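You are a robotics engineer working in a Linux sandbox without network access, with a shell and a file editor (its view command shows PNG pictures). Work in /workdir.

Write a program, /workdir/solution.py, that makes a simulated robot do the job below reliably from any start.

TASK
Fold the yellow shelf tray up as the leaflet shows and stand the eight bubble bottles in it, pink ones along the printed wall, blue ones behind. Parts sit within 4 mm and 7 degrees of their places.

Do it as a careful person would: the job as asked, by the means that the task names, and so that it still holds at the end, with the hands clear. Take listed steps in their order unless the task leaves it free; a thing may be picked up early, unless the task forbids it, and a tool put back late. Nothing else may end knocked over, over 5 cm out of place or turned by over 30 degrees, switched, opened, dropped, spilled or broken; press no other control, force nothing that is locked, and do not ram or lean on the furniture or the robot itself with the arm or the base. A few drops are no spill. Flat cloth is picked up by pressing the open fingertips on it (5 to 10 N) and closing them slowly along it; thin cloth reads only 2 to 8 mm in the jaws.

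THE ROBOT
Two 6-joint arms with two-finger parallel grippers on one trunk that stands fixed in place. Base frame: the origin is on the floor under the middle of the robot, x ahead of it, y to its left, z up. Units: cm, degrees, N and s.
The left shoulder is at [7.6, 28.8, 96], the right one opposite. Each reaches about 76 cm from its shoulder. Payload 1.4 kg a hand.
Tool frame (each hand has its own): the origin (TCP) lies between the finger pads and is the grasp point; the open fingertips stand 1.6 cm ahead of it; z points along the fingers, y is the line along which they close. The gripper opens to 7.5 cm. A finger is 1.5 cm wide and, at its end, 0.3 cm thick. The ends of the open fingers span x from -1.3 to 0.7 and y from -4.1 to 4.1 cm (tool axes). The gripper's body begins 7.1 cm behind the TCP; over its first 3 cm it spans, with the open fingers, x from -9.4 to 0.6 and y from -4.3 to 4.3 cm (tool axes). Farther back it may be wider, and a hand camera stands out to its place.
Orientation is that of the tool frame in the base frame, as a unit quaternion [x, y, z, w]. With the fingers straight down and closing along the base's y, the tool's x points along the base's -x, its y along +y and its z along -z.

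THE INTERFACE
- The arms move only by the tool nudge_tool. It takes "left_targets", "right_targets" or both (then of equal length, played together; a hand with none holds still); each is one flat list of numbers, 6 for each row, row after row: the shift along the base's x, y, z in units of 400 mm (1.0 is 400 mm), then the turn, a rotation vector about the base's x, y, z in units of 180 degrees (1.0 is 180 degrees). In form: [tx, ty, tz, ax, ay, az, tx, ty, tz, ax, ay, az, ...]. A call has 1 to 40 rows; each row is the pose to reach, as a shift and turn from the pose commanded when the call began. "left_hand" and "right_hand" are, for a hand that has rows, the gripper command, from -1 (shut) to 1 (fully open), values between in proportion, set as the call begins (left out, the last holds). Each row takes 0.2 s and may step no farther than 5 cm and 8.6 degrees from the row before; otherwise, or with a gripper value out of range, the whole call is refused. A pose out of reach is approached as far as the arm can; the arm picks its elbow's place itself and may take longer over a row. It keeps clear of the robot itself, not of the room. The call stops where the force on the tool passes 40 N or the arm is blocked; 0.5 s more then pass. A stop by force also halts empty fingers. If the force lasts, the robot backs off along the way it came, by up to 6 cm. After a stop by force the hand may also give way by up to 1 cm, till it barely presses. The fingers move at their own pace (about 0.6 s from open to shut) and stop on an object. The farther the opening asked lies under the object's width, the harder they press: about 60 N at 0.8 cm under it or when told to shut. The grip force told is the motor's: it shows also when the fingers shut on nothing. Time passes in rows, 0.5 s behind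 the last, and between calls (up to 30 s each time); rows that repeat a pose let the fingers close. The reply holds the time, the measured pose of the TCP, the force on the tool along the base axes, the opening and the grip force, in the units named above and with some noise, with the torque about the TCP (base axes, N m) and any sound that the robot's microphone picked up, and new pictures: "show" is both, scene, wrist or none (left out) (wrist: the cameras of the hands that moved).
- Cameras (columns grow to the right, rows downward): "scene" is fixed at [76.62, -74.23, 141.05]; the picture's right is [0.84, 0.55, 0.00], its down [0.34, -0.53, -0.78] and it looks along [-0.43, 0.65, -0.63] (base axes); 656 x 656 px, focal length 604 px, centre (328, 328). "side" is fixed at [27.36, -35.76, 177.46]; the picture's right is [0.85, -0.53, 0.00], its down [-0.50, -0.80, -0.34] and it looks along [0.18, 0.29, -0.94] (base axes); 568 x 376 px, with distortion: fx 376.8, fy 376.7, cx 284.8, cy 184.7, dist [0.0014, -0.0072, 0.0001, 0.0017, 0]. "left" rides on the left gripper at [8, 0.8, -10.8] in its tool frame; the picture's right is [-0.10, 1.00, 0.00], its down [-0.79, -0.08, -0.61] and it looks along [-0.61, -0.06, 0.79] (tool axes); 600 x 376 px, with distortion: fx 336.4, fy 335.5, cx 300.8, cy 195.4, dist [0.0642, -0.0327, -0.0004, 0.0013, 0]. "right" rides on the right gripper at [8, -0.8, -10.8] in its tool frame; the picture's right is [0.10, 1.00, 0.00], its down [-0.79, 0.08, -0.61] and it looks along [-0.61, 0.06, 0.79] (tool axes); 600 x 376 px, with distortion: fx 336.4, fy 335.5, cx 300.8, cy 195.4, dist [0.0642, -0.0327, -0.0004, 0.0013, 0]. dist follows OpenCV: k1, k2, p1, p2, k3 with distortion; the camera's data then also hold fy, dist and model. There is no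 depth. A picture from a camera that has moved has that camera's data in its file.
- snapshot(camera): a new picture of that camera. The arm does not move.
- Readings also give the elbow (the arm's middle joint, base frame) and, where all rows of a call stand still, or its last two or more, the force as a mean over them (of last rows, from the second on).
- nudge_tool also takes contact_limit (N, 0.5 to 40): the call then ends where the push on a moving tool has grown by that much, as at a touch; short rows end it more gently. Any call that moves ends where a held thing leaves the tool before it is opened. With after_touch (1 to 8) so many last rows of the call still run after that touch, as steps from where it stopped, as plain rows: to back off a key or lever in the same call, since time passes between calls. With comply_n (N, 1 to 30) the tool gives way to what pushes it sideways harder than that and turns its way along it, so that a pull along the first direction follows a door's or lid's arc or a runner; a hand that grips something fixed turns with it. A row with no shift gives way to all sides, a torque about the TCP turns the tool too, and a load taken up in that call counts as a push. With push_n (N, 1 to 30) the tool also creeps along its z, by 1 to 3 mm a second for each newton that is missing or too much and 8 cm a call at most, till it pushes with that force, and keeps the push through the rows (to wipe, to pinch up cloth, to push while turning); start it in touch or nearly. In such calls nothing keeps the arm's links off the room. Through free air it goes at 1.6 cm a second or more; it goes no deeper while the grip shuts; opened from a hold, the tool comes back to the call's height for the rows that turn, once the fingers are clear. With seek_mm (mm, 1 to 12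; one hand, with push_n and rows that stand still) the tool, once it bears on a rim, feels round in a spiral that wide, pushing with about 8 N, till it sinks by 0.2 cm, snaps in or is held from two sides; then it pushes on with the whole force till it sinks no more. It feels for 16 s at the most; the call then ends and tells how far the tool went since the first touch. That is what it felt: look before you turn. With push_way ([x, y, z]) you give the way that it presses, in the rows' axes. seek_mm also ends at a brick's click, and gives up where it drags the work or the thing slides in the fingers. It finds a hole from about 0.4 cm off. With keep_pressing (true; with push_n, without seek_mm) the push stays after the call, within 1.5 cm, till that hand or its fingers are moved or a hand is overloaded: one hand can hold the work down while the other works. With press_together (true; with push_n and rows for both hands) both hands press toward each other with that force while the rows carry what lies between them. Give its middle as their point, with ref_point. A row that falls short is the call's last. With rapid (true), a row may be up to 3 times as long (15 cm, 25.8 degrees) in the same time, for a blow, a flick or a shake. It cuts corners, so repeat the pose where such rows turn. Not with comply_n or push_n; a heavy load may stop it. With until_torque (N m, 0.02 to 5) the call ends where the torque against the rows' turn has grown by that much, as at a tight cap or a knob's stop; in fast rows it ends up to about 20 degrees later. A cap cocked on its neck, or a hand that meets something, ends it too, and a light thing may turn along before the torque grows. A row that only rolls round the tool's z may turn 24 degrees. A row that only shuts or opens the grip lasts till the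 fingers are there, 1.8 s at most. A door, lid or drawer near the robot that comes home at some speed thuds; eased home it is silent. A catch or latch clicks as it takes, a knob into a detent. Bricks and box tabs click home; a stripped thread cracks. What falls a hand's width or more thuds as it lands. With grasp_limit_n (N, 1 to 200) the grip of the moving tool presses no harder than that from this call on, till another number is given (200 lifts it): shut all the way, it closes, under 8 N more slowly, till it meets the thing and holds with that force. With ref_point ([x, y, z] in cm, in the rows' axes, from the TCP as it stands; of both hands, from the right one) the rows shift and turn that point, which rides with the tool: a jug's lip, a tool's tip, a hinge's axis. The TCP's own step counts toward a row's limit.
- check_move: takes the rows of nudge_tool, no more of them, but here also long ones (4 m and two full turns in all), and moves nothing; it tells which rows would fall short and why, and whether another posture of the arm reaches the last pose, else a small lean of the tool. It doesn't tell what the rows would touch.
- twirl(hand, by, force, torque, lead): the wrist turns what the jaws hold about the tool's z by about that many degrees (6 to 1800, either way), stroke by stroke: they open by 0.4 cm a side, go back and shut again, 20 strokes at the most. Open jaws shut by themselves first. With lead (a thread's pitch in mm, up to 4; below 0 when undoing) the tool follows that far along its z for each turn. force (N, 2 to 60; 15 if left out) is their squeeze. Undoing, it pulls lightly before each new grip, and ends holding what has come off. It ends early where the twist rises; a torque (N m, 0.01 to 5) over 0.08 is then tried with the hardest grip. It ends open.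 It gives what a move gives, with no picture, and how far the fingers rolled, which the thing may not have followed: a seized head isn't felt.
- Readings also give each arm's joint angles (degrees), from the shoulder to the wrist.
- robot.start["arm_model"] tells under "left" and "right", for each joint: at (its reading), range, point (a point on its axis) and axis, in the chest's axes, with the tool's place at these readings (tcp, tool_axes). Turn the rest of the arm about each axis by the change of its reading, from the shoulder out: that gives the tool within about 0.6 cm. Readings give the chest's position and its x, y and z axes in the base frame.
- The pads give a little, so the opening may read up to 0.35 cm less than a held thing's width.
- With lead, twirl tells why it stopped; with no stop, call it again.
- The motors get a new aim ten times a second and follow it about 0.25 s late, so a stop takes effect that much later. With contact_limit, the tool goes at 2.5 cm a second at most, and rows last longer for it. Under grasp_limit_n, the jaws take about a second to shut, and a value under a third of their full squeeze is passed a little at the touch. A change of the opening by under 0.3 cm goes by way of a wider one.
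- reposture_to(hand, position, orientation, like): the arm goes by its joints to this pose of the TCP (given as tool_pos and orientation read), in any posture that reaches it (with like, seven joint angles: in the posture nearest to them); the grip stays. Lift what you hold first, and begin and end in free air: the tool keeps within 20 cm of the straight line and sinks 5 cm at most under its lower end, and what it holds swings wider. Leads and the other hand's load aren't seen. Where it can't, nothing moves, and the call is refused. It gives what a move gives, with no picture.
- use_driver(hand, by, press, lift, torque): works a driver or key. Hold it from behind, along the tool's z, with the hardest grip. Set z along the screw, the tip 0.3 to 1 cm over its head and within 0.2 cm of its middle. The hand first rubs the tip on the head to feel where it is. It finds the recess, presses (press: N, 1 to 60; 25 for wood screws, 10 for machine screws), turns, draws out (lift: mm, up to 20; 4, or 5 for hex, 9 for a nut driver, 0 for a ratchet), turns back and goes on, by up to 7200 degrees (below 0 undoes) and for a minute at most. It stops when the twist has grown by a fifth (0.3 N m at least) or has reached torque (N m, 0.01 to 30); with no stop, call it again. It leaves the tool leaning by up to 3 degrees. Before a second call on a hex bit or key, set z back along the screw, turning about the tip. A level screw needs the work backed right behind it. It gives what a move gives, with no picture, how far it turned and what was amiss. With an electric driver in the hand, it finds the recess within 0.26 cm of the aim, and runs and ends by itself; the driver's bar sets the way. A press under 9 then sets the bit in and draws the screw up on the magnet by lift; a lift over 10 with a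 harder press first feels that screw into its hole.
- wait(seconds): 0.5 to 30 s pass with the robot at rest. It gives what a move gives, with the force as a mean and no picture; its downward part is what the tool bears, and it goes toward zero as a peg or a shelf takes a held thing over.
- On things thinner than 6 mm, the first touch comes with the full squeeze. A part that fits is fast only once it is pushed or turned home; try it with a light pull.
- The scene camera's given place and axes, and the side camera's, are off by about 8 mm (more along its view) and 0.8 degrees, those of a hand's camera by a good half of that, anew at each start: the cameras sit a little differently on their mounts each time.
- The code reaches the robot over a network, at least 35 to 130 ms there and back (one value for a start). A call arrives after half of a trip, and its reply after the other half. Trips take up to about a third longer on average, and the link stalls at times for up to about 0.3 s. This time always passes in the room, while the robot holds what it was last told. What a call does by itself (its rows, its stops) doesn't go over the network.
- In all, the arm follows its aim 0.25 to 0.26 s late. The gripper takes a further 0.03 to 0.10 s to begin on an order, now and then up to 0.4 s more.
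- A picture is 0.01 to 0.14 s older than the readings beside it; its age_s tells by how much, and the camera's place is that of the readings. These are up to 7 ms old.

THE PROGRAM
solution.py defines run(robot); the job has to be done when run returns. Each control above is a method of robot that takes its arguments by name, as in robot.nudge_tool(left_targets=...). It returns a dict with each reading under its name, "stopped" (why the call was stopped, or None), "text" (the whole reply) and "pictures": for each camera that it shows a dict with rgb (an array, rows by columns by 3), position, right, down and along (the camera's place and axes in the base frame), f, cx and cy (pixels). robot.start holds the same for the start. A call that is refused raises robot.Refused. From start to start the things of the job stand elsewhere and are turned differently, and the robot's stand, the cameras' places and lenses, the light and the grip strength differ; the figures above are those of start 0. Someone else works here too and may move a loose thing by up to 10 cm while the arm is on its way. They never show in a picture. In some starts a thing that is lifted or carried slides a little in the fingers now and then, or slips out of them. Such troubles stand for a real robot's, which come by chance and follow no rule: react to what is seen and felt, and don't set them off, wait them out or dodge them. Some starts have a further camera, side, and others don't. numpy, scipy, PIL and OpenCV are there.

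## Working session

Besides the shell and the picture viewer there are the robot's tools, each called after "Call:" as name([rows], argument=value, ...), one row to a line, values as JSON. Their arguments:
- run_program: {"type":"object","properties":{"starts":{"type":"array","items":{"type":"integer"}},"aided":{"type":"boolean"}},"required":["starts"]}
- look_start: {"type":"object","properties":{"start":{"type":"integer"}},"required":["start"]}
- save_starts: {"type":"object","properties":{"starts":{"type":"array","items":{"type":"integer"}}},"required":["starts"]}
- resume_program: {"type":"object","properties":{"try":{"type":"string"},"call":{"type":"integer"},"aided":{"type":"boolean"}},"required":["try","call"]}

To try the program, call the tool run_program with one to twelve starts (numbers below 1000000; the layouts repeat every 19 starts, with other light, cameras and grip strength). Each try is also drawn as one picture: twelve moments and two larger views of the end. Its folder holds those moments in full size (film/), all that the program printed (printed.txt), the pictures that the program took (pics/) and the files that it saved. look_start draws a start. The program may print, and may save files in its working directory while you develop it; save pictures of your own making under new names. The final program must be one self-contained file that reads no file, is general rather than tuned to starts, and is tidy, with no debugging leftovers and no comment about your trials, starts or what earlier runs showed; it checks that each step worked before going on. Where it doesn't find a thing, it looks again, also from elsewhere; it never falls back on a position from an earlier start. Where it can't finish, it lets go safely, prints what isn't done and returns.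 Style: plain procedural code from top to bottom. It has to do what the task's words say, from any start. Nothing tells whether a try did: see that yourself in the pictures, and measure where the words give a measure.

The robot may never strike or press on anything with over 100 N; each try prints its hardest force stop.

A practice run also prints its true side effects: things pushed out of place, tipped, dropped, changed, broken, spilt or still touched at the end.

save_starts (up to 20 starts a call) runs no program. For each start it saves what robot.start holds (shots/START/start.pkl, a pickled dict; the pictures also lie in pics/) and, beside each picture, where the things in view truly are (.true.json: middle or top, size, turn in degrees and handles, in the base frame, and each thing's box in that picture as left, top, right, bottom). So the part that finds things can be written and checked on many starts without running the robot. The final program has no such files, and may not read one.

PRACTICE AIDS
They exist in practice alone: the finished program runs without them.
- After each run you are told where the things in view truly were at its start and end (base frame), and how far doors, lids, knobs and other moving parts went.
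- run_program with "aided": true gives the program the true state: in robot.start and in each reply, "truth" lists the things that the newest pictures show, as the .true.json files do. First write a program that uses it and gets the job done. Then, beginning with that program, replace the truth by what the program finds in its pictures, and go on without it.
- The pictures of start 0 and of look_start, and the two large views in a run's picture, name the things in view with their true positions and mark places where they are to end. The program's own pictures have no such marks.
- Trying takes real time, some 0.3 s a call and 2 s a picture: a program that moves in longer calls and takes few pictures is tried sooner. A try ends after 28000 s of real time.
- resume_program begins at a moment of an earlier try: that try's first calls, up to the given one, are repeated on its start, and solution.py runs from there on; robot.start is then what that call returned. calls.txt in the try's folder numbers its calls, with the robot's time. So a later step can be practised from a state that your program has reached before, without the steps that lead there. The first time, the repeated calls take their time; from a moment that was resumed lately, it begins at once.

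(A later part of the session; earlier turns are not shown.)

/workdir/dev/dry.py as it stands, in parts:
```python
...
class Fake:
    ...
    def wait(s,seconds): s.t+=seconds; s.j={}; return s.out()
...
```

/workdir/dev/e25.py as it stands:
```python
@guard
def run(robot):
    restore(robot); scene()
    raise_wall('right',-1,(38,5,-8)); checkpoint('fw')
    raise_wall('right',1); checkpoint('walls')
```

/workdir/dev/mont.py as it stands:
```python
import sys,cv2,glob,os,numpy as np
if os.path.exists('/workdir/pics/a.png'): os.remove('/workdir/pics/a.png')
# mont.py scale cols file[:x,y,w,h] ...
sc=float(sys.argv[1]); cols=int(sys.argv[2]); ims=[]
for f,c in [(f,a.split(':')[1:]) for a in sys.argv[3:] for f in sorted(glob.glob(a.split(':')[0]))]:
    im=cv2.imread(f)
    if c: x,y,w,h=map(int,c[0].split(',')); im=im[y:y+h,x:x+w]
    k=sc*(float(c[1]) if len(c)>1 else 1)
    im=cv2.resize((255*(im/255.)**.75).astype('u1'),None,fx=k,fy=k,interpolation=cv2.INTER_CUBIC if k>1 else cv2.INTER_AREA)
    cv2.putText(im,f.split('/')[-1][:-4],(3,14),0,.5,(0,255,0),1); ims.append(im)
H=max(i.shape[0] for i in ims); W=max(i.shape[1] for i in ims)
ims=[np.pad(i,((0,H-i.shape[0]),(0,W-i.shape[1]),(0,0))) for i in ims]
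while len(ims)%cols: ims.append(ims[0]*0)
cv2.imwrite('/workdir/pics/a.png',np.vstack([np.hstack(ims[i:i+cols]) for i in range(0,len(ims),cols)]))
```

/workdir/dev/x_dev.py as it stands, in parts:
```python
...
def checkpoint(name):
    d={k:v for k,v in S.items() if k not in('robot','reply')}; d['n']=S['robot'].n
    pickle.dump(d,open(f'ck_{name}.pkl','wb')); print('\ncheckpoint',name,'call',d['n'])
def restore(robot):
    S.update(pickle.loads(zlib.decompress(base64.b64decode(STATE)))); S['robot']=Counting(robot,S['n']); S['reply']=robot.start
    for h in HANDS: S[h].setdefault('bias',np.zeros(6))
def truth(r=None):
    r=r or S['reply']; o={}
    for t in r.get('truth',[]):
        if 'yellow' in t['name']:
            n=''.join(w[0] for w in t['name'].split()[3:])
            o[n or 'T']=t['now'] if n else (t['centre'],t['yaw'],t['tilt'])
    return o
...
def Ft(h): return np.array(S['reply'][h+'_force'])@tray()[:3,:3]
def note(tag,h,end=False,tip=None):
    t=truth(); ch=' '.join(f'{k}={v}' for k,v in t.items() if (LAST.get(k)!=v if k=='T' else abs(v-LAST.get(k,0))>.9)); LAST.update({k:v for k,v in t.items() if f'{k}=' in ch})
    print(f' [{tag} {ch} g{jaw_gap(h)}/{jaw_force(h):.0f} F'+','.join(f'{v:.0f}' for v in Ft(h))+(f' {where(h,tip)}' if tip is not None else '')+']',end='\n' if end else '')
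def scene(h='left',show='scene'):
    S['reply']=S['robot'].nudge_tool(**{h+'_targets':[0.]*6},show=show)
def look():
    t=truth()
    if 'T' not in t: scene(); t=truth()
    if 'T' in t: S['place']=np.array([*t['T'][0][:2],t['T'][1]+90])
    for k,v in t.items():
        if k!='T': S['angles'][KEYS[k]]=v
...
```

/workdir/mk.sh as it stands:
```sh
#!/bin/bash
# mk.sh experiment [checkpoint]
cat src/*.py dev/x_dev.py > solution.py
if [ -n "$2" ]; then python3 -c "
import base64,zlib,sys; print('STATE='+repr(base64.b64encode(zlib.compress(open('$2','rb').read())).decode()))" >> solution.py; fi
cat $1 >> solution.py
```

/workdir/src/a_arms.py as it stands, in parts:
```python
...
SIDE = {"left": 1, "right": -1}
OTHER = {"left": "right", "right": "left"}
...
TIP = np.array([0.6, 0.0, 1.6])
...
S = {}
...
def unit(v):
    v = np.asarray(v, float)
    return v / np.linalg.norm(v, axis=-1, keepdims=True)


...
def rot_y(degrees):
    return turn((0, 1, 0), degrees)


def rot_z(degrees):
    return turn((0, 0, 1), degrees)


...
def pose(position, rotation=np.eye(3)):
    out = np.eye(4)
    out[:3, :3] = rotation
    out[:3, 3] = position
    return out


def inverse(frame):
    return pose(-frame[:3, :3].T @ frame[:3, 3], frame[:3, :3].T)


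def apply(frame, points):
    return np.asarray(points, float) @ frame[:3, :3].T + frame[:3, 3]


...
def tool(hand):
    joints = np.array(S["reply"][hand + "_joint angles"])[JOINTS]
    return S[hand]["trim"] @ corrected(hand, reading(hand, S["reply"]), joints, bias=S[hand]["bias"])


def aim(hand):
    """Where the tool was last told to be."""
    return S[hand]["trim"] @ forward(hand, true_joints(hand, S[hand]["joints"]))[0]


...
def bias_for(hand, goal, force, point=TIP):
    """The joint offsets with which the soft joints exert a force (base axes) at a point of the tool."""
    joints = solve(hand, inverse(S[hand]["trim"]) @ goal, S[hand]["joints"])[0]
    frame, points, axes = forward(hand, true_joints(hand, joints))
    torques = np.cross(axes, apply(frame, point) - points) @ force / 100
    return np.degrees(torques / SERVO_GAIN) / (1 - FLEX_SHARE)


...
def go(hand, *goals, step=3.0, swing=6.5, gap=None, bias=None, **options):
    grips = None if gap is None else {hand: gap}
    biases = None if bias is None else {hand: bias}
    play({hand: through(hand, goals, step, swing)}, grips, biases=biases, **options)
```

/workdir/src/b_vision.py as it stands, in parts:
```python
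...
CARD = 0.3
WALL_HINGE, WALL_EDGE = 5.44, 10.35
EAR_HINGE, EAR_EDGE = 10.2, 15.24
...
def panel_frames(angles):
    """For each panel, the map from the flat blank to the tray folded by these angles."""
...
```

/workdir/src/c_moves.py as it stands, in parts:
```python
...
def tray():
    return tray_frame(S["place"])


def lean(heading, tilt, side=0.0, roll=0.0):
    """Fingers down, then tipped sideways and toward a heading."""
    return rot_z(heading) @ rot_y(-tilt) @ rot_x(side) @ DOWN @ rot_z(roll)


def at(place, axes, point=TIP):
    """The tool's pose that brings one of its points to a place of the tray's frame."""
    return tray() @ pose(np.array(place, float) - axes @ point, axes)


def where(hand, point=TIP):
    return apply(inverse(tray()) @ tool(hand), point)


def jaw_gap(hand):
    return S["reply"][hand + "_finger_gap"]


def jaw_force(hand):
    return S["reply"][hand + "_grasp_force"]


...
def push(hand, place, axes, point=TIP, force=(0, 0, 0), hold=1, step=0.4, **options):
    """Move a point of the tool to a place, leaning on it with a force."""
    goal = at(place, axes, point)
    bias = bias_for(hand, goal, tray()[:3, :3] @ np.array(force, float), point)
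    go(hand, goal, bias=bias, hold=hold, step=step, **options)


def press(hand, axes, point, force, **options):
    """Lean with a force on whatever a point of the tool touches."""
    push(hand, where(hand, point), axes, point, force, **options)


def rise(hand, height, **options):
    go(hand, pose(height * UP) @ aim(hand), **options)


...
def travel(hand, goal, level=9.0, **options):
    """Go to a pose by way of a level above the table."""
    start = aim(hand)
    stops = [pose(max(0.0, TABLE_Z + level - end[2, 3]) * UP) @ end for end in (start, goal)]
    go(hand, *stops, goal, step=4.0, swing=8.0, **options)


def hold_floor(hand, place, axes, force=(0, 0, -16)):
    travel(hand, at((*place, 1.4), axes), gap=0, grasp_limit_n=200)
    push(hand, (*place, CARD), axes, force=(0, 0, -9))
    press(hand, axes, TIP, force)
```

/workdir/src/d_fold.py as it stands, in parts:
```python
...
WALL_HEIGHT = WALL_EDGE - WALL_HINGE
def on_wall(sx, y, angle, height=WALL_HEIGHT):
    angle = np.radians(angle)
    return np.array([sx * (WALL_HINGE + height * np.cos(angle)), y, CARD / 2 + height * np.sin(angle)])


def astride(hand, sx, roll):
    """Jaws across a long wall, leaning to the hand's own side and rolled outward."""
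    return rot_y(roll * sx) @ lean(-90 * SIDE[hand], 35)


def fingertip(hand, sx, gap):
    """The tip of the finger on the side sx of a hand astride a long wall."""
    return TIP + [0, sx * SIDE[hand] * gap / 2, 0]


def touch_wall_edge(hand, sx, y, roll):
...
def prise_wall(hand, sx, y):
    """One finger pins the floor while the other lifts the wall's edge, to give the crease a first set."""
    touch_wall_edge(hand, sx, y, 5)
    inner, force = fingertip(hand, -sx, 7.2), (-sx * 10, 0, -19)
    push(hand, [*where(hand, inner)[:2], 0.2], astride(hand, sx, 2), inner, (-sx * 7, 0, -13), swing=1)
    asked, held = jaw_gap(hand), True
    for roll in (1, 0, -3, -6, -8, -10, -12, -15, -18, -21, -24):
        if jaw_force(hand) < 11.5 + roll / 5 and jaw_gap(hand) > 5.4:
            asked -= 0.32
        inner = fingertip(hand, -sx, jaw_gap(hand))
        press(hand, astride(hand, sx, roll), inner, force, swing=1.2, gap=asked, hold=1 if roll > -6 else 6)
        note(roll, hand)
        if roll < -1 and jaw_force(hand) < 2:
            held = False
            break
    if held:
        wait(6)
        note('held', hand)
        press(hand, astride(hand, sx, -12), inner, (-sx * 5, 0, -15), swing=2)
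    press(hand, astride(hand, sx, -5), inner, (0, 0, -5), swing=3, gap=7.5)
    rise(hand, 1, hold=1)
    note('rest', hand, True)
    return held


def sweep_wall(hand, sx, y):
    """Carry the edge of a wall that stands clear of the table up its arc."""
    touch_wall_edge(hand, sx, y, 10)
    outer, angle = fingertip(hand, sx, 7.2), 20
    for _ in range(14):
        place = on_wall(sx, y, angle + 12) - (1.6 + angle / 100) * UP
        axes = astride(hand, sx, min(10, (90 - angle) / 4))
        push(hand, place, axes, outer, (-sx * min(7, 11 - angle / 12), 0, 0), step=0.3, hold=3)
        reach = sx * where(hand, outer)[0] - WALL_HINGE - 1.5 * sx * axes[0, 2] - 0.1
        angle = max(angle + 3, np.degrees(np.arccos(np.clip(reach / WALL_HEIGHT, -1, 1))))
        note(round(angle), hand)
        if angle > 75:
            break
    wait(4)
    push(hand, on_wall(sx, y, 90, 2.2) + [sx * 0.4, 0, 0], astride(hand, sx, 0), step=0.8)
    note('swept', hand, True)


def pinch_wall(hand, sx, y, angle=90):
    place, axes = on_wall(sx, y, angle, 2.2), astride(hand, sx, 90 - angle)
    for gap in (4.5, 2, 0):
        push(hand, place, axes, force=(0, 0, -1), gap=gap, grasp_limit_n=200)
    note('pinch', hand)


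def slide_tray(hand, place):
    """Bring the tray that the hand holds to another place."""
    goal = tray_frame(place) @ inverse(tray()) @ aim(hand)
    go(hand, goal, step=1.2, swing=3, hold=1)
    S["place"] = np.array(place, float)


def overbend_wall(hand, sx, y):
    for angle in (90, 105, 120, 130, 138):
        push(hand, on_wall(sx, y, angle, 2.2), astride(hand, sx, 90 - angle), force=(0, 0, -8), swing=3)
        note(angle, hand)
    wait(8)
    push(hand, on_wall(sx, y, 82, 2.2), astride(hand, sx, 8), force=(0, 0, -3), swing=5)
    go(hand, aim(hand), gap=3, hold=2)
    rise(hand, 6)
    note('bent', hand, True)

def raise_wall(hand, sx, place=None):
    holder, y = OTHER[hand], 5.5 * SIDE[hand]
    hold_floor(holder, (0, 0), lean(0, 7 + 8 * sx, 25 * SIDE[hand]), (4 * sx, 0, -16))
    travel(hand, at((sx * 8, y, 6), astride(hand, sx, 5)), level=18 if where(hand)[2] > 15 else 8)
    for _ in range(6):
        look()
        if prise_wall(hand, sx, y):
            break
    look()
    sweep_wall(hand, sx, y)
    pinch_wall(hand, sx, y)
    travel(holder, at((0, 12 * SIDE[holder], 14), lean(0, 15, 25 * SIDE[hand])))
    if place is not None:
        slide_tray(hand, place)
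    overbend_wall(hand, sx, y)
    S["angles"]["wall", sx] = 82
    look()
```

```bash
cd /workdir; head -c 700 runs/059_start12/printed.txt; python3 - <<'E'
s=open('src/d_fold.py').read()
a=s.index("def sweep_wall"); b=s.index("def raise_wall")
s=s[:a]+'''def sweep_wall(hand, sx, y):
    """Carry the edge of a wall that stands clear of the table up its arc, and shut the jaws on the wall."""
    touch_wall_edge(hand, sx, y, 10)
    outer, angle = fingertip(hand, sx, 7.2), 20
    for _ in range(16):
        place = [on_wall(sx, y, min(angle + 25, 90))[0], y, on_wall(sx, y, angle + 14)[2] - 1.5 - angle / 80]
        axes = astride(hand, sx, min(10, (90 - angle) / 4))
        push(hand, place, axes, outer, (-sx * min(8, 11 - angle / 14), 0, 0.5), step=0.3, hold=3)
        reach = sx * where(hand, outer)[0] - WALL_HINGE - 1.5 * sx * axes[0, 2] - 0.1
        angle = max(angle + 3, np.degrees(np.arccos(np.clip(reach / WALL_HEIGHT, -1, 1))))
        note(round(angle), hand)
        if angle > 75:
            break
    for gap, force in ((5, 5), (2.8, 5), (0, 3)):
        push(hand, on_wall(sx, y, 90, 2.2), astride(hand, sx, 0), fingertip(hand, sx, gap), (-sx * force, 0, 0), gap=gap, step=1.2)
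        note(gap, hand, tip=TIP)


def wall_in_hand(hand, sx):
    """Take the tray's place from the wall in the jaws; gives the wall's angle."""
    held = inverse(tray()) @ tool(hand)
    normal, point = held[:3, 1] * np.sign(held[0, 1]), apply(held, TIP)
    yaw = np.degrees(np.arctan2(normal[1], normal[0]))
    foot = point + rot_z(yaw) @ [(point[2] - CARD / 2) * normal[2] / np.hypot(*normal[:2]), 0, 0]
    middle = foot - rot_z(yaw) @ [sx * WALL_HINGE, foot[1], 0]
    S["place"] = np.array([*apply(tray(), middle)[:2], S["place"][2] + yaw])
    return 90 + sx * np.degrees(np.arcsin(normal[2]))


def about_hinge(sx, degrees):
    """The motion that folds a long wall further by some degrees."""
    point, swing = np.array([sx * WALL_HINGE, 0, CARD / 2]), rot_y(-sx * degrees)
    return tray() @ pose(point - swing @ point, swing) @ inverse(tray())


def bear(hand, goal, force, **options):
    """Go to a pose while leaning with a force given in the tray's axes."""
    go(hand, goal, bias=bias_for(hand, goal, tray()[:3, :3] @ np.array(force, float)), **options)


def overbend_wall(hand, sx, place=None):
    angle = wall_in_hand(hand, sx)
    grasp = inverse(tray()) @ about_hinge(sx, 90 - angle) @ tool(hand)
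    print('in hand', angle, S["place"], apply(grasp, TIP), truth().get('T'))
    bear(hand, tray() @ grasp, (0, 0, -4))
    travel(OTHER[hand], at((0, -12 * SIDE[hand], 14), lean(0, 15, 25 * SIDE[hand])))
    if place is not None:
        S["place"] = np.array(place, float)
        bear(hand, tray() @ grasp, (0, 0, -3), step=1.2, swing=3)
    for angle in (105, 120, 130, 138):
        bear(hand, about_hinge(sx, angle - 90) @ tray() @ grasp, (0, 0, -7), step=0.4, swing=3)
        note(angle, hand)
    wait(8)
    bear(hand, about_hinge(sx, -8) @ tray() @ grasp, (0, 0, -2), step=0.6, swing=5, hold=1)
    go(hand, aim(hand), gap=3, hold=2)
    rise(hand, 6)
    note('bent', hand, True)


'''+s[b:]
a=s.index("    pinch_wall(hand, sx, y)"); b=s.index('    S["angles"]["wall", sx] = 82')
s=s[:a]+"    overbend_wall(hand, sx, place)\n"+s[b:]
open('src/d_fold.py','w').write(s)
E
./mk.sh dev/e25.py runs/005_start12/ck_survey.pkl; python3 dev/dry.py v | grep -a "in hand\|TROU\|dry"| cut -c1-100
```

```text
 [touch T=([41.3, 5.9, 74.1], -96.0, 0) g7.22/2 F-3,-1,7 [-10.97  -6.35  -0.21]] [touch T=([41.5, 6.0, 74.1], -95.0, 0) low=1.1 g7.25/3 F-8,-2,3 [-10.22  -6.55  -0.19]] [1 fw=1.6 g7.07/8 F-12,3,16] [0 fw=2.6 g6.81/13 F-11,4,14] [-3 fw=6.6 g6.77/12 F-12,1,18] [-6 fw=9.7 g6.73/11 F-14,-0,22] [-8 fw=0.0 g6.47/0 F-9,-0,15] [rest  g7.47/0 F1,1,-2]
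 [touch  g7.22/2 F-3,-1,6 [-10.53  -6.26  -0.21]] [1 fw=1.4 g7.03/7 F-10,3,16] [0 fw=2.7 g6.85/12 F-11,4,16] [-3 fw=6.3 g6.81/12 F-12,2,17] [-6 fw=10.3 g6.81/11 F-14,1,19] [-8 fw=12.5 g6.77/10 F-14,1,19] [-10 fw=15.2 g6.77/8 F-15,1,20] [-12 T=([41.6, 6.0, 74.1], -95.0, 0) fw=18.2 g6.47/13 F-15,1,21] [-15 T=([41.6, 6.0, 74.1], -94.0, 0) fw=21.7 g6.44/10 dry ok 174 s
 [touch  g7.2/0 F-1,-1,-0 [-10.61  -5.39  -0.04]] [touch  g7.2/0 F-1,-1,-0 [-10.45  -5.44  -0.11]] [
 [touch  g7.2/0 F-1,-1,-0 [10.89 -5.29  0.22]] [touch  g7.2/0 F-1,-1,-0 [10.9  -5.15  0.48]] [28  g7
```

Call:
resume_program(try="005_start12", call=19, aided=true)

```text
start 12: the program ran to its end; ended at 141 s after 59 calls; force stops 1, the hardest at 40 N; side effects: shelf tray is still touched; shelf tray front is still touched; picture: runs/060_start12/film.png
truly, at the start (base frame, cm): yellow shelf tray middle [41.3, 5.9, 74.1], turned -96.0 degrees; small bubble bottle middle [30.9, 36.8, 79.9], turned -14.0 degrees; small bubble bottle middle [32.9, -22.4, 79.9], turned -9.0 degrees; small bubble bottle middle [32.3, 43.9, 79.9], turned 5.0 degrees; small bubble bottle middle [36.4, -37.4, 79.9], turned 78.0 degrees; small bubble bottle middle [43.8, -26.0, 79.9], turned 88.0 degrees; small bubble bottle middle [38.5, 32.4, 79.9], turned 24.0 degrees; small bubble bottle middle [57.7, -31.5, 79.9], turned -5.0 degrees; small bubble bottle middle [56.7, 45.2, 79.9], turned 160.0 degrees; yellow shelf tray left front ear middle [35.0, 19.3, 74.1], turned to -0.0 degrees (shut 90.0, open 0.0); yellow shelf tray right front ear middle [32.2, -5.7, 74.1], turned to 0.0 degrees (shut 90.0, open 0.0); yellow shelf tray right inner wall middle [39.2, -12.5, 74.1], turned to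 -0.0 degrees (shut 90.0, open 0.0); yellow shelf tray right wall top middle [39.5, -9.8, 74.1], turned to -0.0 degrees (shut 90.0, open 0.0); yellow shelf tray left outer wall middle [42.8, 18.9, 74.1], turned to 0.0 degrees (shut 90.0, open 0.0); yellow shelf tray left wall top middle [43.1, 21.6, 74.1], turned to -0.0 degrees (shut 90.0, open 0.0); yellow shelf tray right outer wall middle [39.8, -7.0, 74.1], turned to 0.0 degrees (shut 90.0, open 0.0)
truly, at the end (base frame, cm): yellow shelf tray middle [43.6, 6.1, 74.2], turned -85.0 degrees; small bubble bottle middle [30.9, 36.8, 79.9], turned -14.0 degrees; small bubble bottle middle [32.9, -22.4, 79.9], turned -9.0 degrees; small bubble bottle middle [32.3, 43.9, 79.9], turned 5.0 degrees; small bubble bottle middle [36.4, -37.4, 79.9], turned 78.0 degrees; small bubble bottle middle [43.8, -26.0, 79.9], turned 88.0 degrees; small bubble bottle middle [38.5, 32.4, 79.9], turned 24.0 degrees; small bubble bottle middle [57.7, -31.5, 79.9], turned -5.0 degrees; small bubble bottle middle [56.7, 45.2, 79.9], turned 160.0 degrees; yellow shelf tray right front ear middle [38.0, -7.0, 76.2], turned to 0.0 degrees (shut 90.0, open 0.0); yellow shelf tray front wall middle [36.8, 5.5, 76.3], turned to 56.7 degrees (shut 90.0, open 0.0); yellow shelf tray back wall middle [51.5, 6.8, 74.2], turned to 0.7 degrees (shut 90.0, open 0.0); yellow shelf tray right outer wall middle [44.7, -6.9, 74.2], turned to 0.3 degrees (shut 90.0, open 0.0); yellow shelf tray right wall top middle [45.0, -9.6, 74.2], turned to -0.1 degrees (shut 90.0, open 0.0); yellow shelf tray left outer wall middle [42.5, 19.0, 74.2], turned to 0.6 degrees (shut 90.0, open 0.0); yellow shelf tray left front ear middle [35.8, 18.0, 76.2], turned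 to 0.0 degrees (shut 90.0, open 0.0)
truly, parts that move: yellow shelf tray left front ear turns from 90 (shut) to 0 (open) degrees: -0 at the start, -0 to -0 on the way, 0 at the end; yellow shelf tray right front ear turns from 90 (shut) to 0 (open) degrees: 0 at the start, 0 to 0.1 on the way, 0 at the end; yellow shelf tray right inner wall turns from 90 (shut) to 0 (open) degrees: -0 at the start, -0 to -0 on the way, -0 at the end; yellow shelf tray right wall top turns from 90 (shut) to 0 (open) degrees: -0 at the start, -0.1 to -0 on the way, -0.1 at the end; yellow shelf tray left outer wall turns from 90 (shut) to 0 (open) degrees: 0 at the start, 0 to 1.1 on the way, 0.6 at the end; yellow shelf tray left wall top turns from 90 (shut) to 0 (open) degrees: -0 at the start, -0 to -0 on the way, -0 at the end; yellow shelf tray right outer wall turns from 90 (shut) to 0 (open) degrees: 0 at the start, 0 to 0.7 on the way, 0.3 at the end; yellow shelf tray left inner wall turns from 90 (shut) to 0 (open) degrees: -0 at the start, -0 to -0 on the way, -0 at the end
 [touch T=([41.3, 5.9, 74.1], -96.0, 0) g7.22/2 F-3,-2,5 [-11.22  -6.3   -0.19]] [touch  g7.25/3 F-9,-1,2 [-10.53  -6.4   -0.22]] [1 T=([41.4, 6.0, 74.1], -95.0, 0) fw=1.3 g6.96/2 F-12,3,15] [0 fw=3.2 g6.81/13 F-12,2,18] [-3 fw=6.9 g6.81/12 F-14,1,20] [-6 fw=9.6 g6.77/11 F-13,1,20] [-8 fw=0.0 g6.51/0 F-8,3,14] [rest  g7.51/0 F-0,-0,-1]
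 [touch  g7.22/2 F-4,1,1 [-10.44  -6.18  -0.21]] [1 fw=1.2 g7.03/7 F-11,1,18] [0 fw=2.4 g6.77/13 F-12,2,16] [-3 fw=6.3 g6.73/12 F-13,2,18] [-6 T=([41.5, 6.0, 74.1], -95.0, 0) fw=10.1 g6.73/11 F-14,1,19] [-8 fw=12.7 g6.7/9 F-15,1,21] [-10 fw=15.5 g6.55/15 F-14,2,20] [-12 fw=17.6 g6.55/13 F-13,1,19] [-15 fw=21.9 g6.51/11 F-14,0,22] [-18 fw=25.8 g6.44/8 F-14,1,20] [-21 fw=30.1 g6.4/5 F-14,-0,21] [-24 T=([41.6, 6.0, 74.1], -94.0, 0) fw=10.9 low=1.1 g5.74/0 F-12,1,19] [rest  g7.51/0 F3,0,-1]
 [touch  g7.25/2 F-4,-2,1 [-10.33  -6.29  -0.19]] [1 fw=12.3 g6.99/4 F-10,3,13] [0 fw=13.8 g6.85/12 F-12,1,18] [-3 T=([41.7, 6.0, 74.1], -94.0, 0) fw=17.1 g6.81/11 F-13,1,19] [-6 fw=21.5 g6.77/8 F-13,0,21] [-8 fw=23.6 g6.47/12 F-13,1,19] [-10 fw=26.2 g6.44/10 F-13,0,20] [-12 fw=29.1 g6.4/9 F-14,-1,22] [-15 fw=32.6 g6.36/6 F-14,0,22] [-18 fw=36.9 g6.14/10 F-14,0,22] [-21 fw=40.6 g6.07/6 F-14,-1,21] [-24 T=([41.8, 6.0, 74.1], -93.0, 0) fw=43.7 g5.77/6 F-14,-0,21] [held  g5.77/7 F-13,-0,20] [rest fw=22.9 g7.51/0 F-0,0,-0]
 [touch  g7.22/2 F-3,-2,2 [-9.84 -6.18 -0.11]] [50 fw=49.1 g7.25/3 F-8,-3,0] [83 T=([42.0, 6.0, 74.1], -92.0, 0) fw=79.2 g7.25/3 F-8,-1,-4]
  STOP call 78 stopped in row 1 (left hand): the force on the tool passed its limit at 40 N (the readings are from after the stop); the commanded pose is now the measured one
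TROUBLE stopped in row 1 (left hand): the force on the tool passed its limit at 40 N (the readings are from after the stop); the commanded pose is now the measured one
```

```bash
cd /workdir; python3 - <<'E'
s=open('src/d_fold.py').read()
a=s.index("    asked, held = jaw_gap(hand), True"); b=s.index("def wall_in_hand")
s=s[:a]+'''    asked, reached = jaw_gap(hand), 0
    for roll in (1, 0, -3, -6, -8, -10, -12, -15, -18, -21):
        if jaw_force(hand) < 11.5 + roll / 8 and jaw_gap(hand) > 5.4:
            asked -= 0.32
        inner = fingertip(hand, -sx, jaw_gap(hand))
        press(hand, astride(hand, sx, roll), inner, force, swing=1.2, gap=asked, hold=1 if roll > -6 else 6)
        note(roll, hand)
        if roll < -1 and jaw_force(hand) < 2:
            break
        reached = -roll
    else:
        wait(5)
        press(hand, astride(hand, sx, -12), inner, (-sx * 5, 0, -15), swing=2)
    press(hand, astride(hand, sx, -5), inner, (0, 0, -5), swing=3, gap=7.5)
    rise(hand, 1, hold=1)
    note('rest', hand, True)
    return reached


def sweep_wall(hand, sx, y):
    """Carry the edge of a wall that stands clear of the table up its arc."""
    touch_wall_edge(hand, sx, y, 10)
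    outer, angle = fingertip(hand, sx, 7.2), 20
    for _ in range(16):
        place = [on_wall(sx, y, min(angle + 20, 85))[0], y, min(on_wall(sx, y, angle + 14)[2] - 1.7, 2.3)]
        axes = astride(hand, sx, min(10, (90 - angle) / 4))
        push(hand, place, axes, outer, (-sx * min(8, 11 - angle / 12), 0, 1.5 - angle / 25), step=0.3, hold=3)
        reach = sx * where(hand, outer)[0] - WALL_HINGE - 1.5 * sx * axes[0, 2] - 0.1
        angle = max(angle + 3, np.degrees(np.arccos(np.clip(reach / WALL_HEIGHT, -1, 1))))
        note(round(angle), hand)
        if angle > 72:
            break
    wait(3)
    push(hand, on_wall(sx, y, 90, 2.2) - [sx * 1.6, 0, 0], astride(hand, sx, 0), force=(-sx * 2, 0, -1))
    note('back', hand)


def pinch_wall(hand, sx, y, angle=90):
    push(hand, on_wall(sx, y, angle, 2.0), astride(hand, sx, 90 - angle), force=(0, 0, -2), step=0.3,
         gap=0, grasp_limit_n=70, hold=6)
    note('pinch', hand, tip=TIP)


'''+s[b:]
a=s.index("    for _ in range(6):"); b=s.index("    overbend_wall(hand, sx, place)")
s=s[:a]+'''    rest = 0
    for _ in range(8):
        look()
        rest = max(rest, 0.6 * (rest + 1.35 * prise_wall(hand, sx, y)) - 4)
        if rest > 16:
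            break
    look()
    sweep_wall(hand, sx, y)
    pinch_wall(hand, sx, y)
'''+s[b:]
s=s.replace("(4 * sx, 0, -16)","(4 * sx, 0, -15)")
open('src/d_fold.py','w').write(s)
E
./mk.sh dev/e25.py runs/005_start12/ck_survey.pkl; python3 dev/dry.py
```

```text
dry ok 220 s
```

Call:
resume_program(try="005_start12", call=19, aided=true)

```text
start 12: the program ran to its end; ended at 186 s after 83 calls; force stops 1, the hardest at 40 N; side effects: shelf tray is still touched; shelf tray back is still touched; picture: runs/061_start12/film.png
truly, at the start (base frame, cm): yellow shelf tray middle [41.3, 5.9, 74.1], turned -96.0 degrees; small bubble bottle middle [30.9, 36.8, 79.9], turned -14.0 degrees; small bubble bottle middle [32.9, -22.4, 79.9], turned -9.0 degrees; small bubble bottle middle [32.3, 43.9, 79.9], turned 5.0 degrees; small bubble bottle middle [36.4, -37.4, 79.9], turned 78.0 degrees; small bubble bottle middle [43.8, -26.0, 79.9], turned 88.0 degrees; small bubble bottle middle [38.5, 32.4, 79.9], turned 24.0 degrees; small bubble bottle middle [57.7, -31.5, 79.9], turned -5.0 degrees; small bubble bottle middle [56.7, 45.2, 79.9], turned 160.0 degrees; yellow shelf tray left front ear middle [35.0, 19.3, 74.1], turned to -0.0 degrees (shut 90.0, open 0.0); yellow shelf tray right front ear middle [32.2, -5.7, 74.1], turned to 0.0 degrees (shut 90.0, open 0.0); yellow shelf tray right inner wall middle [39.2, -12.5, 74.1], turned to -0.0 degrees (shut 90.0, open 0.0); yellow shelf tray right wall top middle [39.5, -9.8, 74.1], turned to -0.0 degrees (shut 90.0, open 0.0); yellow shelf tray left outer wall middle [42.8, 18.9, 74.1], turned to 0.0 degrees (shut 90.0, open 0.0); yellow shelf tray left wall top middle [43.1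, 21.6, 74.1], turned to -0.0 degrees (shut 90.0, open 0.0); yellow shelf tray right outer wall middle [39.8, -7.0, 74.1], turned to 0.0 degrees (shut 90.0, open 0.0)
truly, at the end (base frame, cm): yellow shelf tray middle [37.8, 5.1, 74.1], turned -99.0 degrees; small bubble bottle middle [30.9, 36.8, 79.9], turned -14.0 degrees; small bubble bottle middle [32.9, -22.4, 79.9], turned -9.0 degrees; small bubble bottle middle [32.3, 43.9, 79.9], turned 5.0 degrees; small bubble bottle middle [36.4, -37.4, 79.9], turned 78.0 degrees; small bubble bottle middle [43.8, -26.0, 79.9], turned 88.0 degrees; small bubble bottle middle [38.5, 32.4, 79.9], turned 24.0 degrees; small bubble bottle middle [57.7, -31.5, 79.9], turned -5.0 degrees; small bubble bottle middle [56.7, 45.2, 79.9], turned 160.0 degrees; yellow shelf tray right back ear middle [43.4, -8.6, 74.2], turned to 0.6 degrees (shut 90.0, open 0.0); yellow shelf tray front wall middle [32.0, 6.0, 76.6], turned to 80.1 degrees (shut 90.0, open 0.0); yellow shelf tray back wall middle [45.6, 3.8, 74.2], turned to 1.8 degrees (shut 90.0, open 0.0); yellow shelf tray right outer wall middle [35.7, -7.8, 74.2], turned to 0.1 degrees (shut 90.0, open 0.0); yellow shelf tray right wall top middle [35.2, -10.5, 74.2], turned to -0.1 degrees (shut 90.0, open 0.0); yellow shelf tray left outer wall middle [39.9, 17.9, 74.2], turned to 0.9 degrees (shut 90.0, open 0.0); yellow shelf tray right inner wall middle [34.8, -13.2, 74.2], turned to -0.0 degrees (shut 90.0, open 0.0)
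truly, parts that move: yellow shelf tray left front ear turns from 90 (shut) to 0 (open) degrees: -0 at the start, -1.4 to -0 on the way, -1.4 at the end; yellow shelf tray right front ear turns from 90 (shut) to 0 (open) degrees: 0 at the start, -1.7 to 0.1 on the way, -1.4 at the end; yellow shelf tray right inner wall turns from 90 (shut) to 0 (open) degrees: -0 at the start, -0 to -0 on the way, -0 at the end; yellow shelf tray right wall top turns from 90 (shut) to 0 (open) degrees: -0 at the start, -0.1 to -0 on the way, -0.1 at the end; yellow shelf tray left outer wall turns from 90 (shut) to 0 (open) degrees: 0 at the start, 0 to 1 on the way, 0.9 at the end; yellow shelf tray left wall top turns from 90 (shut) to 0 (open) degrees: -0 at the start, -0 to -0 on the way, -0 at the end; yellow shelf tray right outer wall turns from 90 (shut) to 0 (open) degrees: 0 at the start, 0 to 0.4 on the way, 0.1 at the end; yellow shelf tray left inner wall turns from 90 (shut) to 0 (open) degrees: -0 at the start, -0 to -0 on the way, -0 at the end
], -95.0, 0) g7.25/4 F-9,-2,3 [-10.15  -6.52  -0.21]] [1 fw=1.3 g7.07/8 F-11,3,16] [0 fw=2.4 g6.81/13 F-11,4,13] [-3 fw=6.6 g6.77/12 F-13,1,18] [-6 fw=10.2 g6.73/11 F-14,1,21] [-8 T=([41.6, 6.0, 74.1], -95.0, 0) fw=0.0 g6.47/0 F-10,1,15] [rest  g7.47/0 F-0,0,-1]
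 [touch T=([41.5, 6.0, 74.1], -95.0, 0) g7.22/1 F-4,0,2 [-10.51  -6.2   -0.21]] [1 T=([41.6, 6.0, 74.1], -95.0, 0) g6.99/5 F-11,3,13] [0 fw=2.4 g6.81/13 F-11,3,15] [-3 fw=6.1 g6.81/12 F-12,1,17] [-6 fw=10.1 g6.77/10 F-13,2,17] [-8 fw=12.4 g6.77/10 F-13,0,20] [-10 fw=15.2 g6.51/14 F-14,1,19] [-12 T=([41.6, 6.0, 74.1], -94.0, 0) fw=16.8 g6.47/13 F-13,1,19] [-15 fw=21.4 g6.44/10 F-14,1,21] [-18 fw=25.5 g6.4/8 F-14,1,21] [-21 T=([41.7, 6.0, 74.1], -94.0, 0) fw=7.8 g5.77/0 F-12,-0,19] [rest  g7.47/0 F0,0,-2]
 [touch  g7.18/2 F-4,-1,5 [-10.34  -6.26  -0.24]] [1 fw=9.4 g6.99/5 F-11,4,12] [0 T=([41.7, 5.9, 74.1], -94.0, 0) fw=10.4 g6.81/11 F-11,2,14] [-3 fw=14.1 g6.77/11 F-13,1,18] [-6 T=([41.8, 5.9, 74.1], -94.0, 0) fw=17.7 g6.73/9 F-13,2,19] [-8 T=([41.8, 5.9, 74.1], -93.0, 0) fw=20.5 g6.44/13 F-14,1,17] [-10 fw=22.1 g6.44/12 F-14,2,18] [-12 fw=25.4 g6.4/10 F-14,1,20] [-15 fw=29.5 g6.36/7 F-15,0,22] [-18 fw=33.3 g6.14/11 F-16,0,21] [-21 fw=36.9 g6.07/7 F-14,-0,21] [rest fw=18.2 g7.51/0 F0,0,-1]
 [touch  g7.22/1 F-4,-0,-0 [-9.98 -6.13 -0.07]] [28 T=([41.9, 6.0, 74.1], -93.0, 0) fw=27.7 g7.29/4 F-10,-4,-1] [41 T=([42.1, 6.0, 74.1], -92.0, 0) fw=34.2 low=1.0 g7.29/5 F-10,-2,-0] [50 fw=43.3 g7.29/5 F-11,-3,0] [62 T=([42.1, 6.1, 74.1], -92.0, 0) fw=56.7 g7.25/4 F-8,-3,2] [87 fw=81.8 g7.25/3 F-5,-1,0] [back fw=67.7 g7.22/0 F-3,-0,-0] [pinch fw=87.9 g0.22/58 F3,2,4 [-5.01 -5.39  2.33]]in hand 88.0872627321606 [42.11  6.08 -0.91] [-5.44 -5.38  2.33] ([42.1, 6.1, 74.1], -92.0, 0)
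 [105 T=([39.4, 4.9, 74.1], -100.0, 0) fw=101.4 g0.18/58 F-1,-0,6] [120 fw=117.2 g0.18/57 F0,-1,10] [130 T=([39.5, 4.9, 74.1], -101.0, 0) fw=127.2 g0.18/58 F2,-0,13] [138 T=([39.4, 4.9, 74.1], -101.0, 0) fw=135.5 g0.18/58 F4,-0,13] [bent T=([37.8, 5.1, 74.1], -99.0, 0) fw=80.2 rfe=-1.4 lfe=-1.4 g3.0/0 F1,-0,-1]

checkpoint fw call 92
 [touch  g7.25/3 F6,-1,2 [10.31 -5.99 -0.1 ]] [1  g7.07/7 F9,0,15]
  STOP call 102 stopped in row 2 (left hand): the force on the tool passed its limit at 40 N (the readings are from after the stop); the commanded pose is now the measured one
TROUBLE stopped in row 2 (left hand): the force on the tool passed its limit at 40 N (the readings are from after the stop); the commanded pose is now the measured one
```

```bash
cd /workdir; python3 - <<'E'
s=open('dev/x_dev.py').read()
s=s.replace("""+(f' {where(h,tip)}'""","""+(' H'+','.join(f'{v:.0f}' for v in Ft(OTHER[h])) if np.abs(S[OTHER[h]]['bias']).max()>0 else '')+(f' {where(h,tip)}'""")
open('dev/x_dev.py','w').write(s)
E
cat > dev/e28.py <<'E'
@guard
def run(robot):
    restore(robot); scene(); look(); h='left'; R=lean(0,15,-25)
    for F in ((4,0,-15),(0,0,-15),(0,0,-12)):
        travel(h,at((0,0,1.4),R),gap=0,grasp_limit_n=200); note('hover',h,tip=TIP)
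        push(h,(0,0,CARD),R,force=(0,0,-9)); note('9',h,tip=TIP)
        press(h,R,TIP,F); note('press',h,tip=TIP); wait(2); note('w',h,True,tip=TIP); print(S[h]['bias'],S['reply']['left_torque'],S['reply']['left_joint angles'])
        rise(h,2)
    hold_floor(h,(0,0),R,(4,0,-15)); travel('right',at((8,-5.5,6),astride('right',1,5)),level=8); prise_wall('right',1,-5.5)
E
./mk.sh dev/e28.py runs/061_start12/ck_fw.pkl; python3 dev/mont.py 2 1 "runs/061_start12/film/11*.png:200,60,300,220"
```

```text
(no output)
```

Call:
resume_program(try="061_start12", call=92, aided=true)

```text
start 12: the program ran to its end; ended at 238 s after 38 calls; force stops 0; side effects: shelf tray is still touched; picture: runs/062_start12/film.png
truly, at the start (base frame, cm): yellow shelf tray middle [41.3, 5.9, 74.1], turned -96.0 degrees; small bubble bottle middle [30.9, 36.8, 79.9], turned -14.0 degrees; small bubble bottle middle [32.9, -22.4, 79.9], turned -9.0 degrees; small bubble bottle middle [32.3, 43.9, 79.9], turned 5.0 degrees; small bubble bottle middle [36.4, -37.4, 79.9], turned 78.0 degrees; small bubble bottle middle [43.8, -26.0, 79.9], turned 88.0 degrees; small bubble bottle middle [38.5, 32.4, 79.9], turned 24.0 degrees; small bubble bottle middle [57.7, -31.5, 79.9], turned -5.0 degrees; small bubble bottle middle [56.7, 45.2, 79.9], turned 160.0 degrees; yellow shelf tray left front ear middle [35.0, 19.3, 74.1], turned to -0.0 degrees (shut 90.0, open 0.0); yellow shelf tray right front ear middle [32.2, -5.7, 74.1], turned to 0.0 degrees (shut 90.0, open 0.0); yellow shelf tray right inner wall middle [39.2, -12.5, 74.1], turned to -0.0 degrees (shut 90.0, open 0.0); yellow shelf tray right wall top middle [39.5, -9.8, 74.1], turned to -0.0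 degrees (shut 90.0, open 0.0); yellow shelf tray left outer wall middle [42.8, 18.9, 74.1], turned to 0.0 degrees (shut 90.0, open 0.0); yellow shelf tray left wall top middle [43.1, 21.6, 74.1], turned to -0.0 degrees (shut 90.0, open 0.0); yellow shelf tray right outer wall middle [39.8, -7.0, 74.1], turned to 0.0 degrees (shut 90.0, open 0.0)
truly, at the end (base frame, cm): yellow shelf tray middle [37.6, 5.0, 74.1], turned -101.0 degrees; small bubble bottle middle [30.9, 36.8, 79.9], turned -14.0 degrees; small bubble bottle middle [32.9, -22.4, 79.9], turned -9.0 degrees; small bubble bottle middle [32.3, 43.9, 79.9], turned 5.0 degrees; small bubble bottle middle [36.4, -37.4, 79.9], turned 78.0 degrees; small bubble bottle middle [43.8, -26.0, 79.9], turned 88.0 degrees; small bubble bottle middle [38.5, 32.4, 79.9], turned 24.0 degrees; small bubble bottle middle [57.7, -31.5, 79.9], turned -5.0 degrees; small bubble bottle middle [56.7, 45.2, 79.9], turned 160.0 degrees; yellow shelf tray right back ear middle [42.9, -8.7, 74.6], turned to 0.6 degrees (shut 90.0, open 0.0); yellow shelf tray front wall middle [31.8, 6.1, 76.6], turned to 80.0 degrees (shut 90.0, open 0.0); yellow shelf tray back wall middle [45.3, 3.6, 74.6], turned to 11.0 degrees (shut 90.0, open 0.0); yellow shelf tray right outer wall middle [35.2, -7.7, 74.2], turned to 0.5 degrees (shut 90.0, open 0.0); yellow shelf tray right wall top middle [34.7, -10.5, 74.2], turned to -0.1 degrees (shut 90.0, open 0.0); yellow shelf tray left outer wall middle [39.9, 17.8, 74.2], turned to 0.9 degrees (shut 90.0, open 0.0); yellow shelf tray left front ear middle [34.0, 18.5, 76.4], turned to -1.3 degrees (shut 90.0, open 0.0)
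truly, parts that move: yellow shelf tray left front ear turns from 90 (shut) to 0 (open) degrees: -0 at the start, -1.4 to -0 on the way, -1.3 at the end; yellow shelf tray right front ear turns from 90 (shut) to 0 (open) degrees: 0 at the start, -1.7 to 0.1 on the way, -1.3 at the end; yellow shelf tray right inner wall turns from 90 (shut) to 0 (open) degrees: -0 at the start, -0.1 to -0 on the way, -0.1 at the end; yellow shelf tray right wall top turns from 90 (shut) to 0 (open) degrees: -0 at the start, -0.1 to -0 on the way, -0.1 at the end; yellow shelf tray left outer wall turns from 90 (shut) to 0 (open) degrees: 0 at the start, 0 to 1 on the way, 0.9 at the end; yellow shelf tray left wall top turns from 90 (shut) to 0 (open) degrees: -0 at the start, -0 to -0 on the way, -0 at the end; yellow shelf tray right outer wall turns from 90 (shut) to 0 (open) degrees: 0 at the start, 0 to 0.6 on the way, 0.5 at the end; yellow shelf tray left inner wall turns from 90 (shut) to 0 (open) degrees: -0 at the start, -0 to -0 on the way, -0 at the end
 [hover T=([37.8, 5.1, 74.1], -99.0, 0) fw=80.2 rfe=-1.4 lfe=-1.4 g0.0/45 F0,-0,0 [-0.62 -0.07  1.53]] [9  g0.0/44 F-1,0,12 [-0.5   0.37  0.22]] [press  g0.0/44 F-3,1,18 [-0.65  0.4   0.25]] [w  g0.0/45 F-3,1,18 [-0.65  0.4   0.25]]
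[-0.16  0.92  0.31 -1.12  7.45 -2.16] [0.02, 0.18, -0.04] [28.0, 36.1, 0.0, 115.6, 5.0, 69.9, 19.7]
 [hover  g0.0/44 F0,0,1 [-0.56  0.26  1.55]] [9  g0.0/45 F-1,1,12 [-0.41  0.54  0.24]] [press  g0.0/44 F0,-0,17 [-0.36  0.55  0.32]] [w  g0.0/44 F-0,-0,16 [-0.36  0.54  0.32]]
[ 0.    1.08  0.62  3.49  5.73 -2.02] [-0.02, 0.07, 0.0] [27.7, 36.1, 0.0, 115.8, 5.0, 69.7, 19.5]
 [hover  g0.0/44 F-0,1,0 [-0.57  0.32  1.48]] [9  g0.0/44 F-2,2,14 [-0.54  0.48  0.23]] [press  g0.0/44 F1,-0,15 [-0.54  0.55  0.3 ]] [w  g0.0/45 F0,0,14 [-0.54  0.55  0.3 ]]
[ 0.    0.87  0.5   2.81  4.58 -1.61] [0.0, 0.06, 0.02] [27.8, 35.7, 0.0, 116.5, 4.3, 69.5, 19.4]
 [touch  g7.25/3 F6,-1,1 H-4,1,19 [10.36 -6.   -0.13]] [1  g7.07/9 F13,2,16 H-5,0,18] [0 bw=2.2 g6.7/8 F12,2,17 H-4,0,17] [-3 bw=5.9 g6.51/13 F12,3,17 H-5,1,17] [-6 T=([37.8, 5.0, 74.1], -99.0, 0) bw=9.8 g6.51/12 F12,1,17 H-5,1,18] [-8 bw=11.9 g6.47/12 F13,2,16 H-4,0,18] [-10 T=([37.8, 5.0, 74.1], -100.0, 0) bw=14.2 g6.47/10 F13,1,17 H-4,1,18] [-12 T=([37.7, 5.0, 74.1], -100.0, 0) bw=16.4 low=1.0 g6.1/8 F13,1,18 H-5,1,18] [-15 T=([37.6, 5.0, 74.1], -100.0, 0) bw=18.6 g5.74/7 F14,1,17 H-5,1,17] [-18 bw=21.8 g5.51/11 F13,2,17 H-6,0,18] [-21 bw=25.2 g5.48/9 F14,1,15 H-6,1,19] [rest T=([37.6, 5.0, 74.1], -101.0, 0) bw=11.0 g7.51/0 F0,-0,-1 H-4,1,18]
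```

View /workdir/pics/a.png

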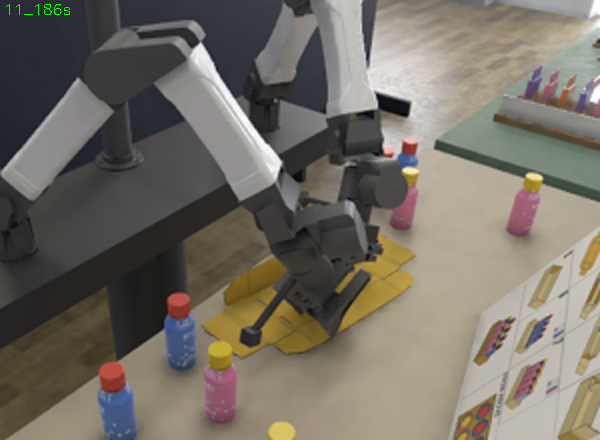

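```bash
cd /workdir; cat >> src/d_fold.py <<'E'


# ---------------------------------------------------------------- ears

def on_ear(sx, sy, angle):
    """Where the fingertip stands to hold an ear at an angle, and the way it pushes."""
    frame = panel_frames({**S["angles"], ("ear", sx, sy): angle})["ear", sx, sy]
    way = unit(frame[:3, 2] * [1, 1, 0])
    touch = apply(frame, (sx * (WALL_HINGE + 4.0), sy * (EAR_HINGE + 3.2), 0))
    middle = touch - way * (1.4 * abs(way[0]) + 0.8 * abs(way[1]))
    return np.array([middle[0], middle[1] - sy * 0.4, touch[2] - 2.4]), way


def fold_ear(hand, sx):
    sy, axes, point = SIDE[hand], lean(0, 20, -10 * SIDE[hand]), np.array([0.05, 0, 1.6])
    angles = np.arange(-20, 181, 5)
    places = np.array([on_ear(sx, sy, angle)[0] for angle in angles])
    travel(hand, at(places[0], axes, point), level=9, gap=0, grasp_limit_n=200)
    go(hand, *[at(place, axes, point) for place in places[2:24:2]], step=1.0)
    target = 90
    for _ in range(9):
        angle = angles[np.linalg.norm(places[:, :2] - where(hand, point)[:2], axis=1).argmin()]
        note(angle, hand, tip=point)
        if angle >= 140:
            break
        target = min(target + 20, 175, angle + 50)
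        place, way = on_ear(sx, sy, min(target, 150))
        push(hand, place, axes, point, way * (2 + max(0, target - 140) / 12), step=0.5)
    wait(7)
    note('held', hand)
    go(hand, *[at(on_ear(sx, sy, angle)[0], axes, point) for angle in (120, 100, 75)], step=0.8, hold=1)
    rise(hand, 6)
    note('rest', hand, True)
E
cat > dev/e29.py <<'E'
@guard
def run(robot):
    restore(robot); scene(); look()
    raise_wall('right',1); checkpoint('walls')
    for h in ('right','left'):
        o=OTHER[h]
        hold_floor(o,(-.5,3*SIDE[o]),lean(0,15,25*SIDE[h]),(0,0,-14))
        for sx in (1,-1): look(); fold_ear(h,sx)
        rise(o,8); travel(h,at((0,14*SIDE[h],14),lean(0,15,-15*SIDE[h]))); checkpoint('ears'+h)
E
./mk.sh dev/e29.py runs/061_start12/ck_fw.pkl; python3 dev/dry.py
```

```text
dry ok 181 s
```

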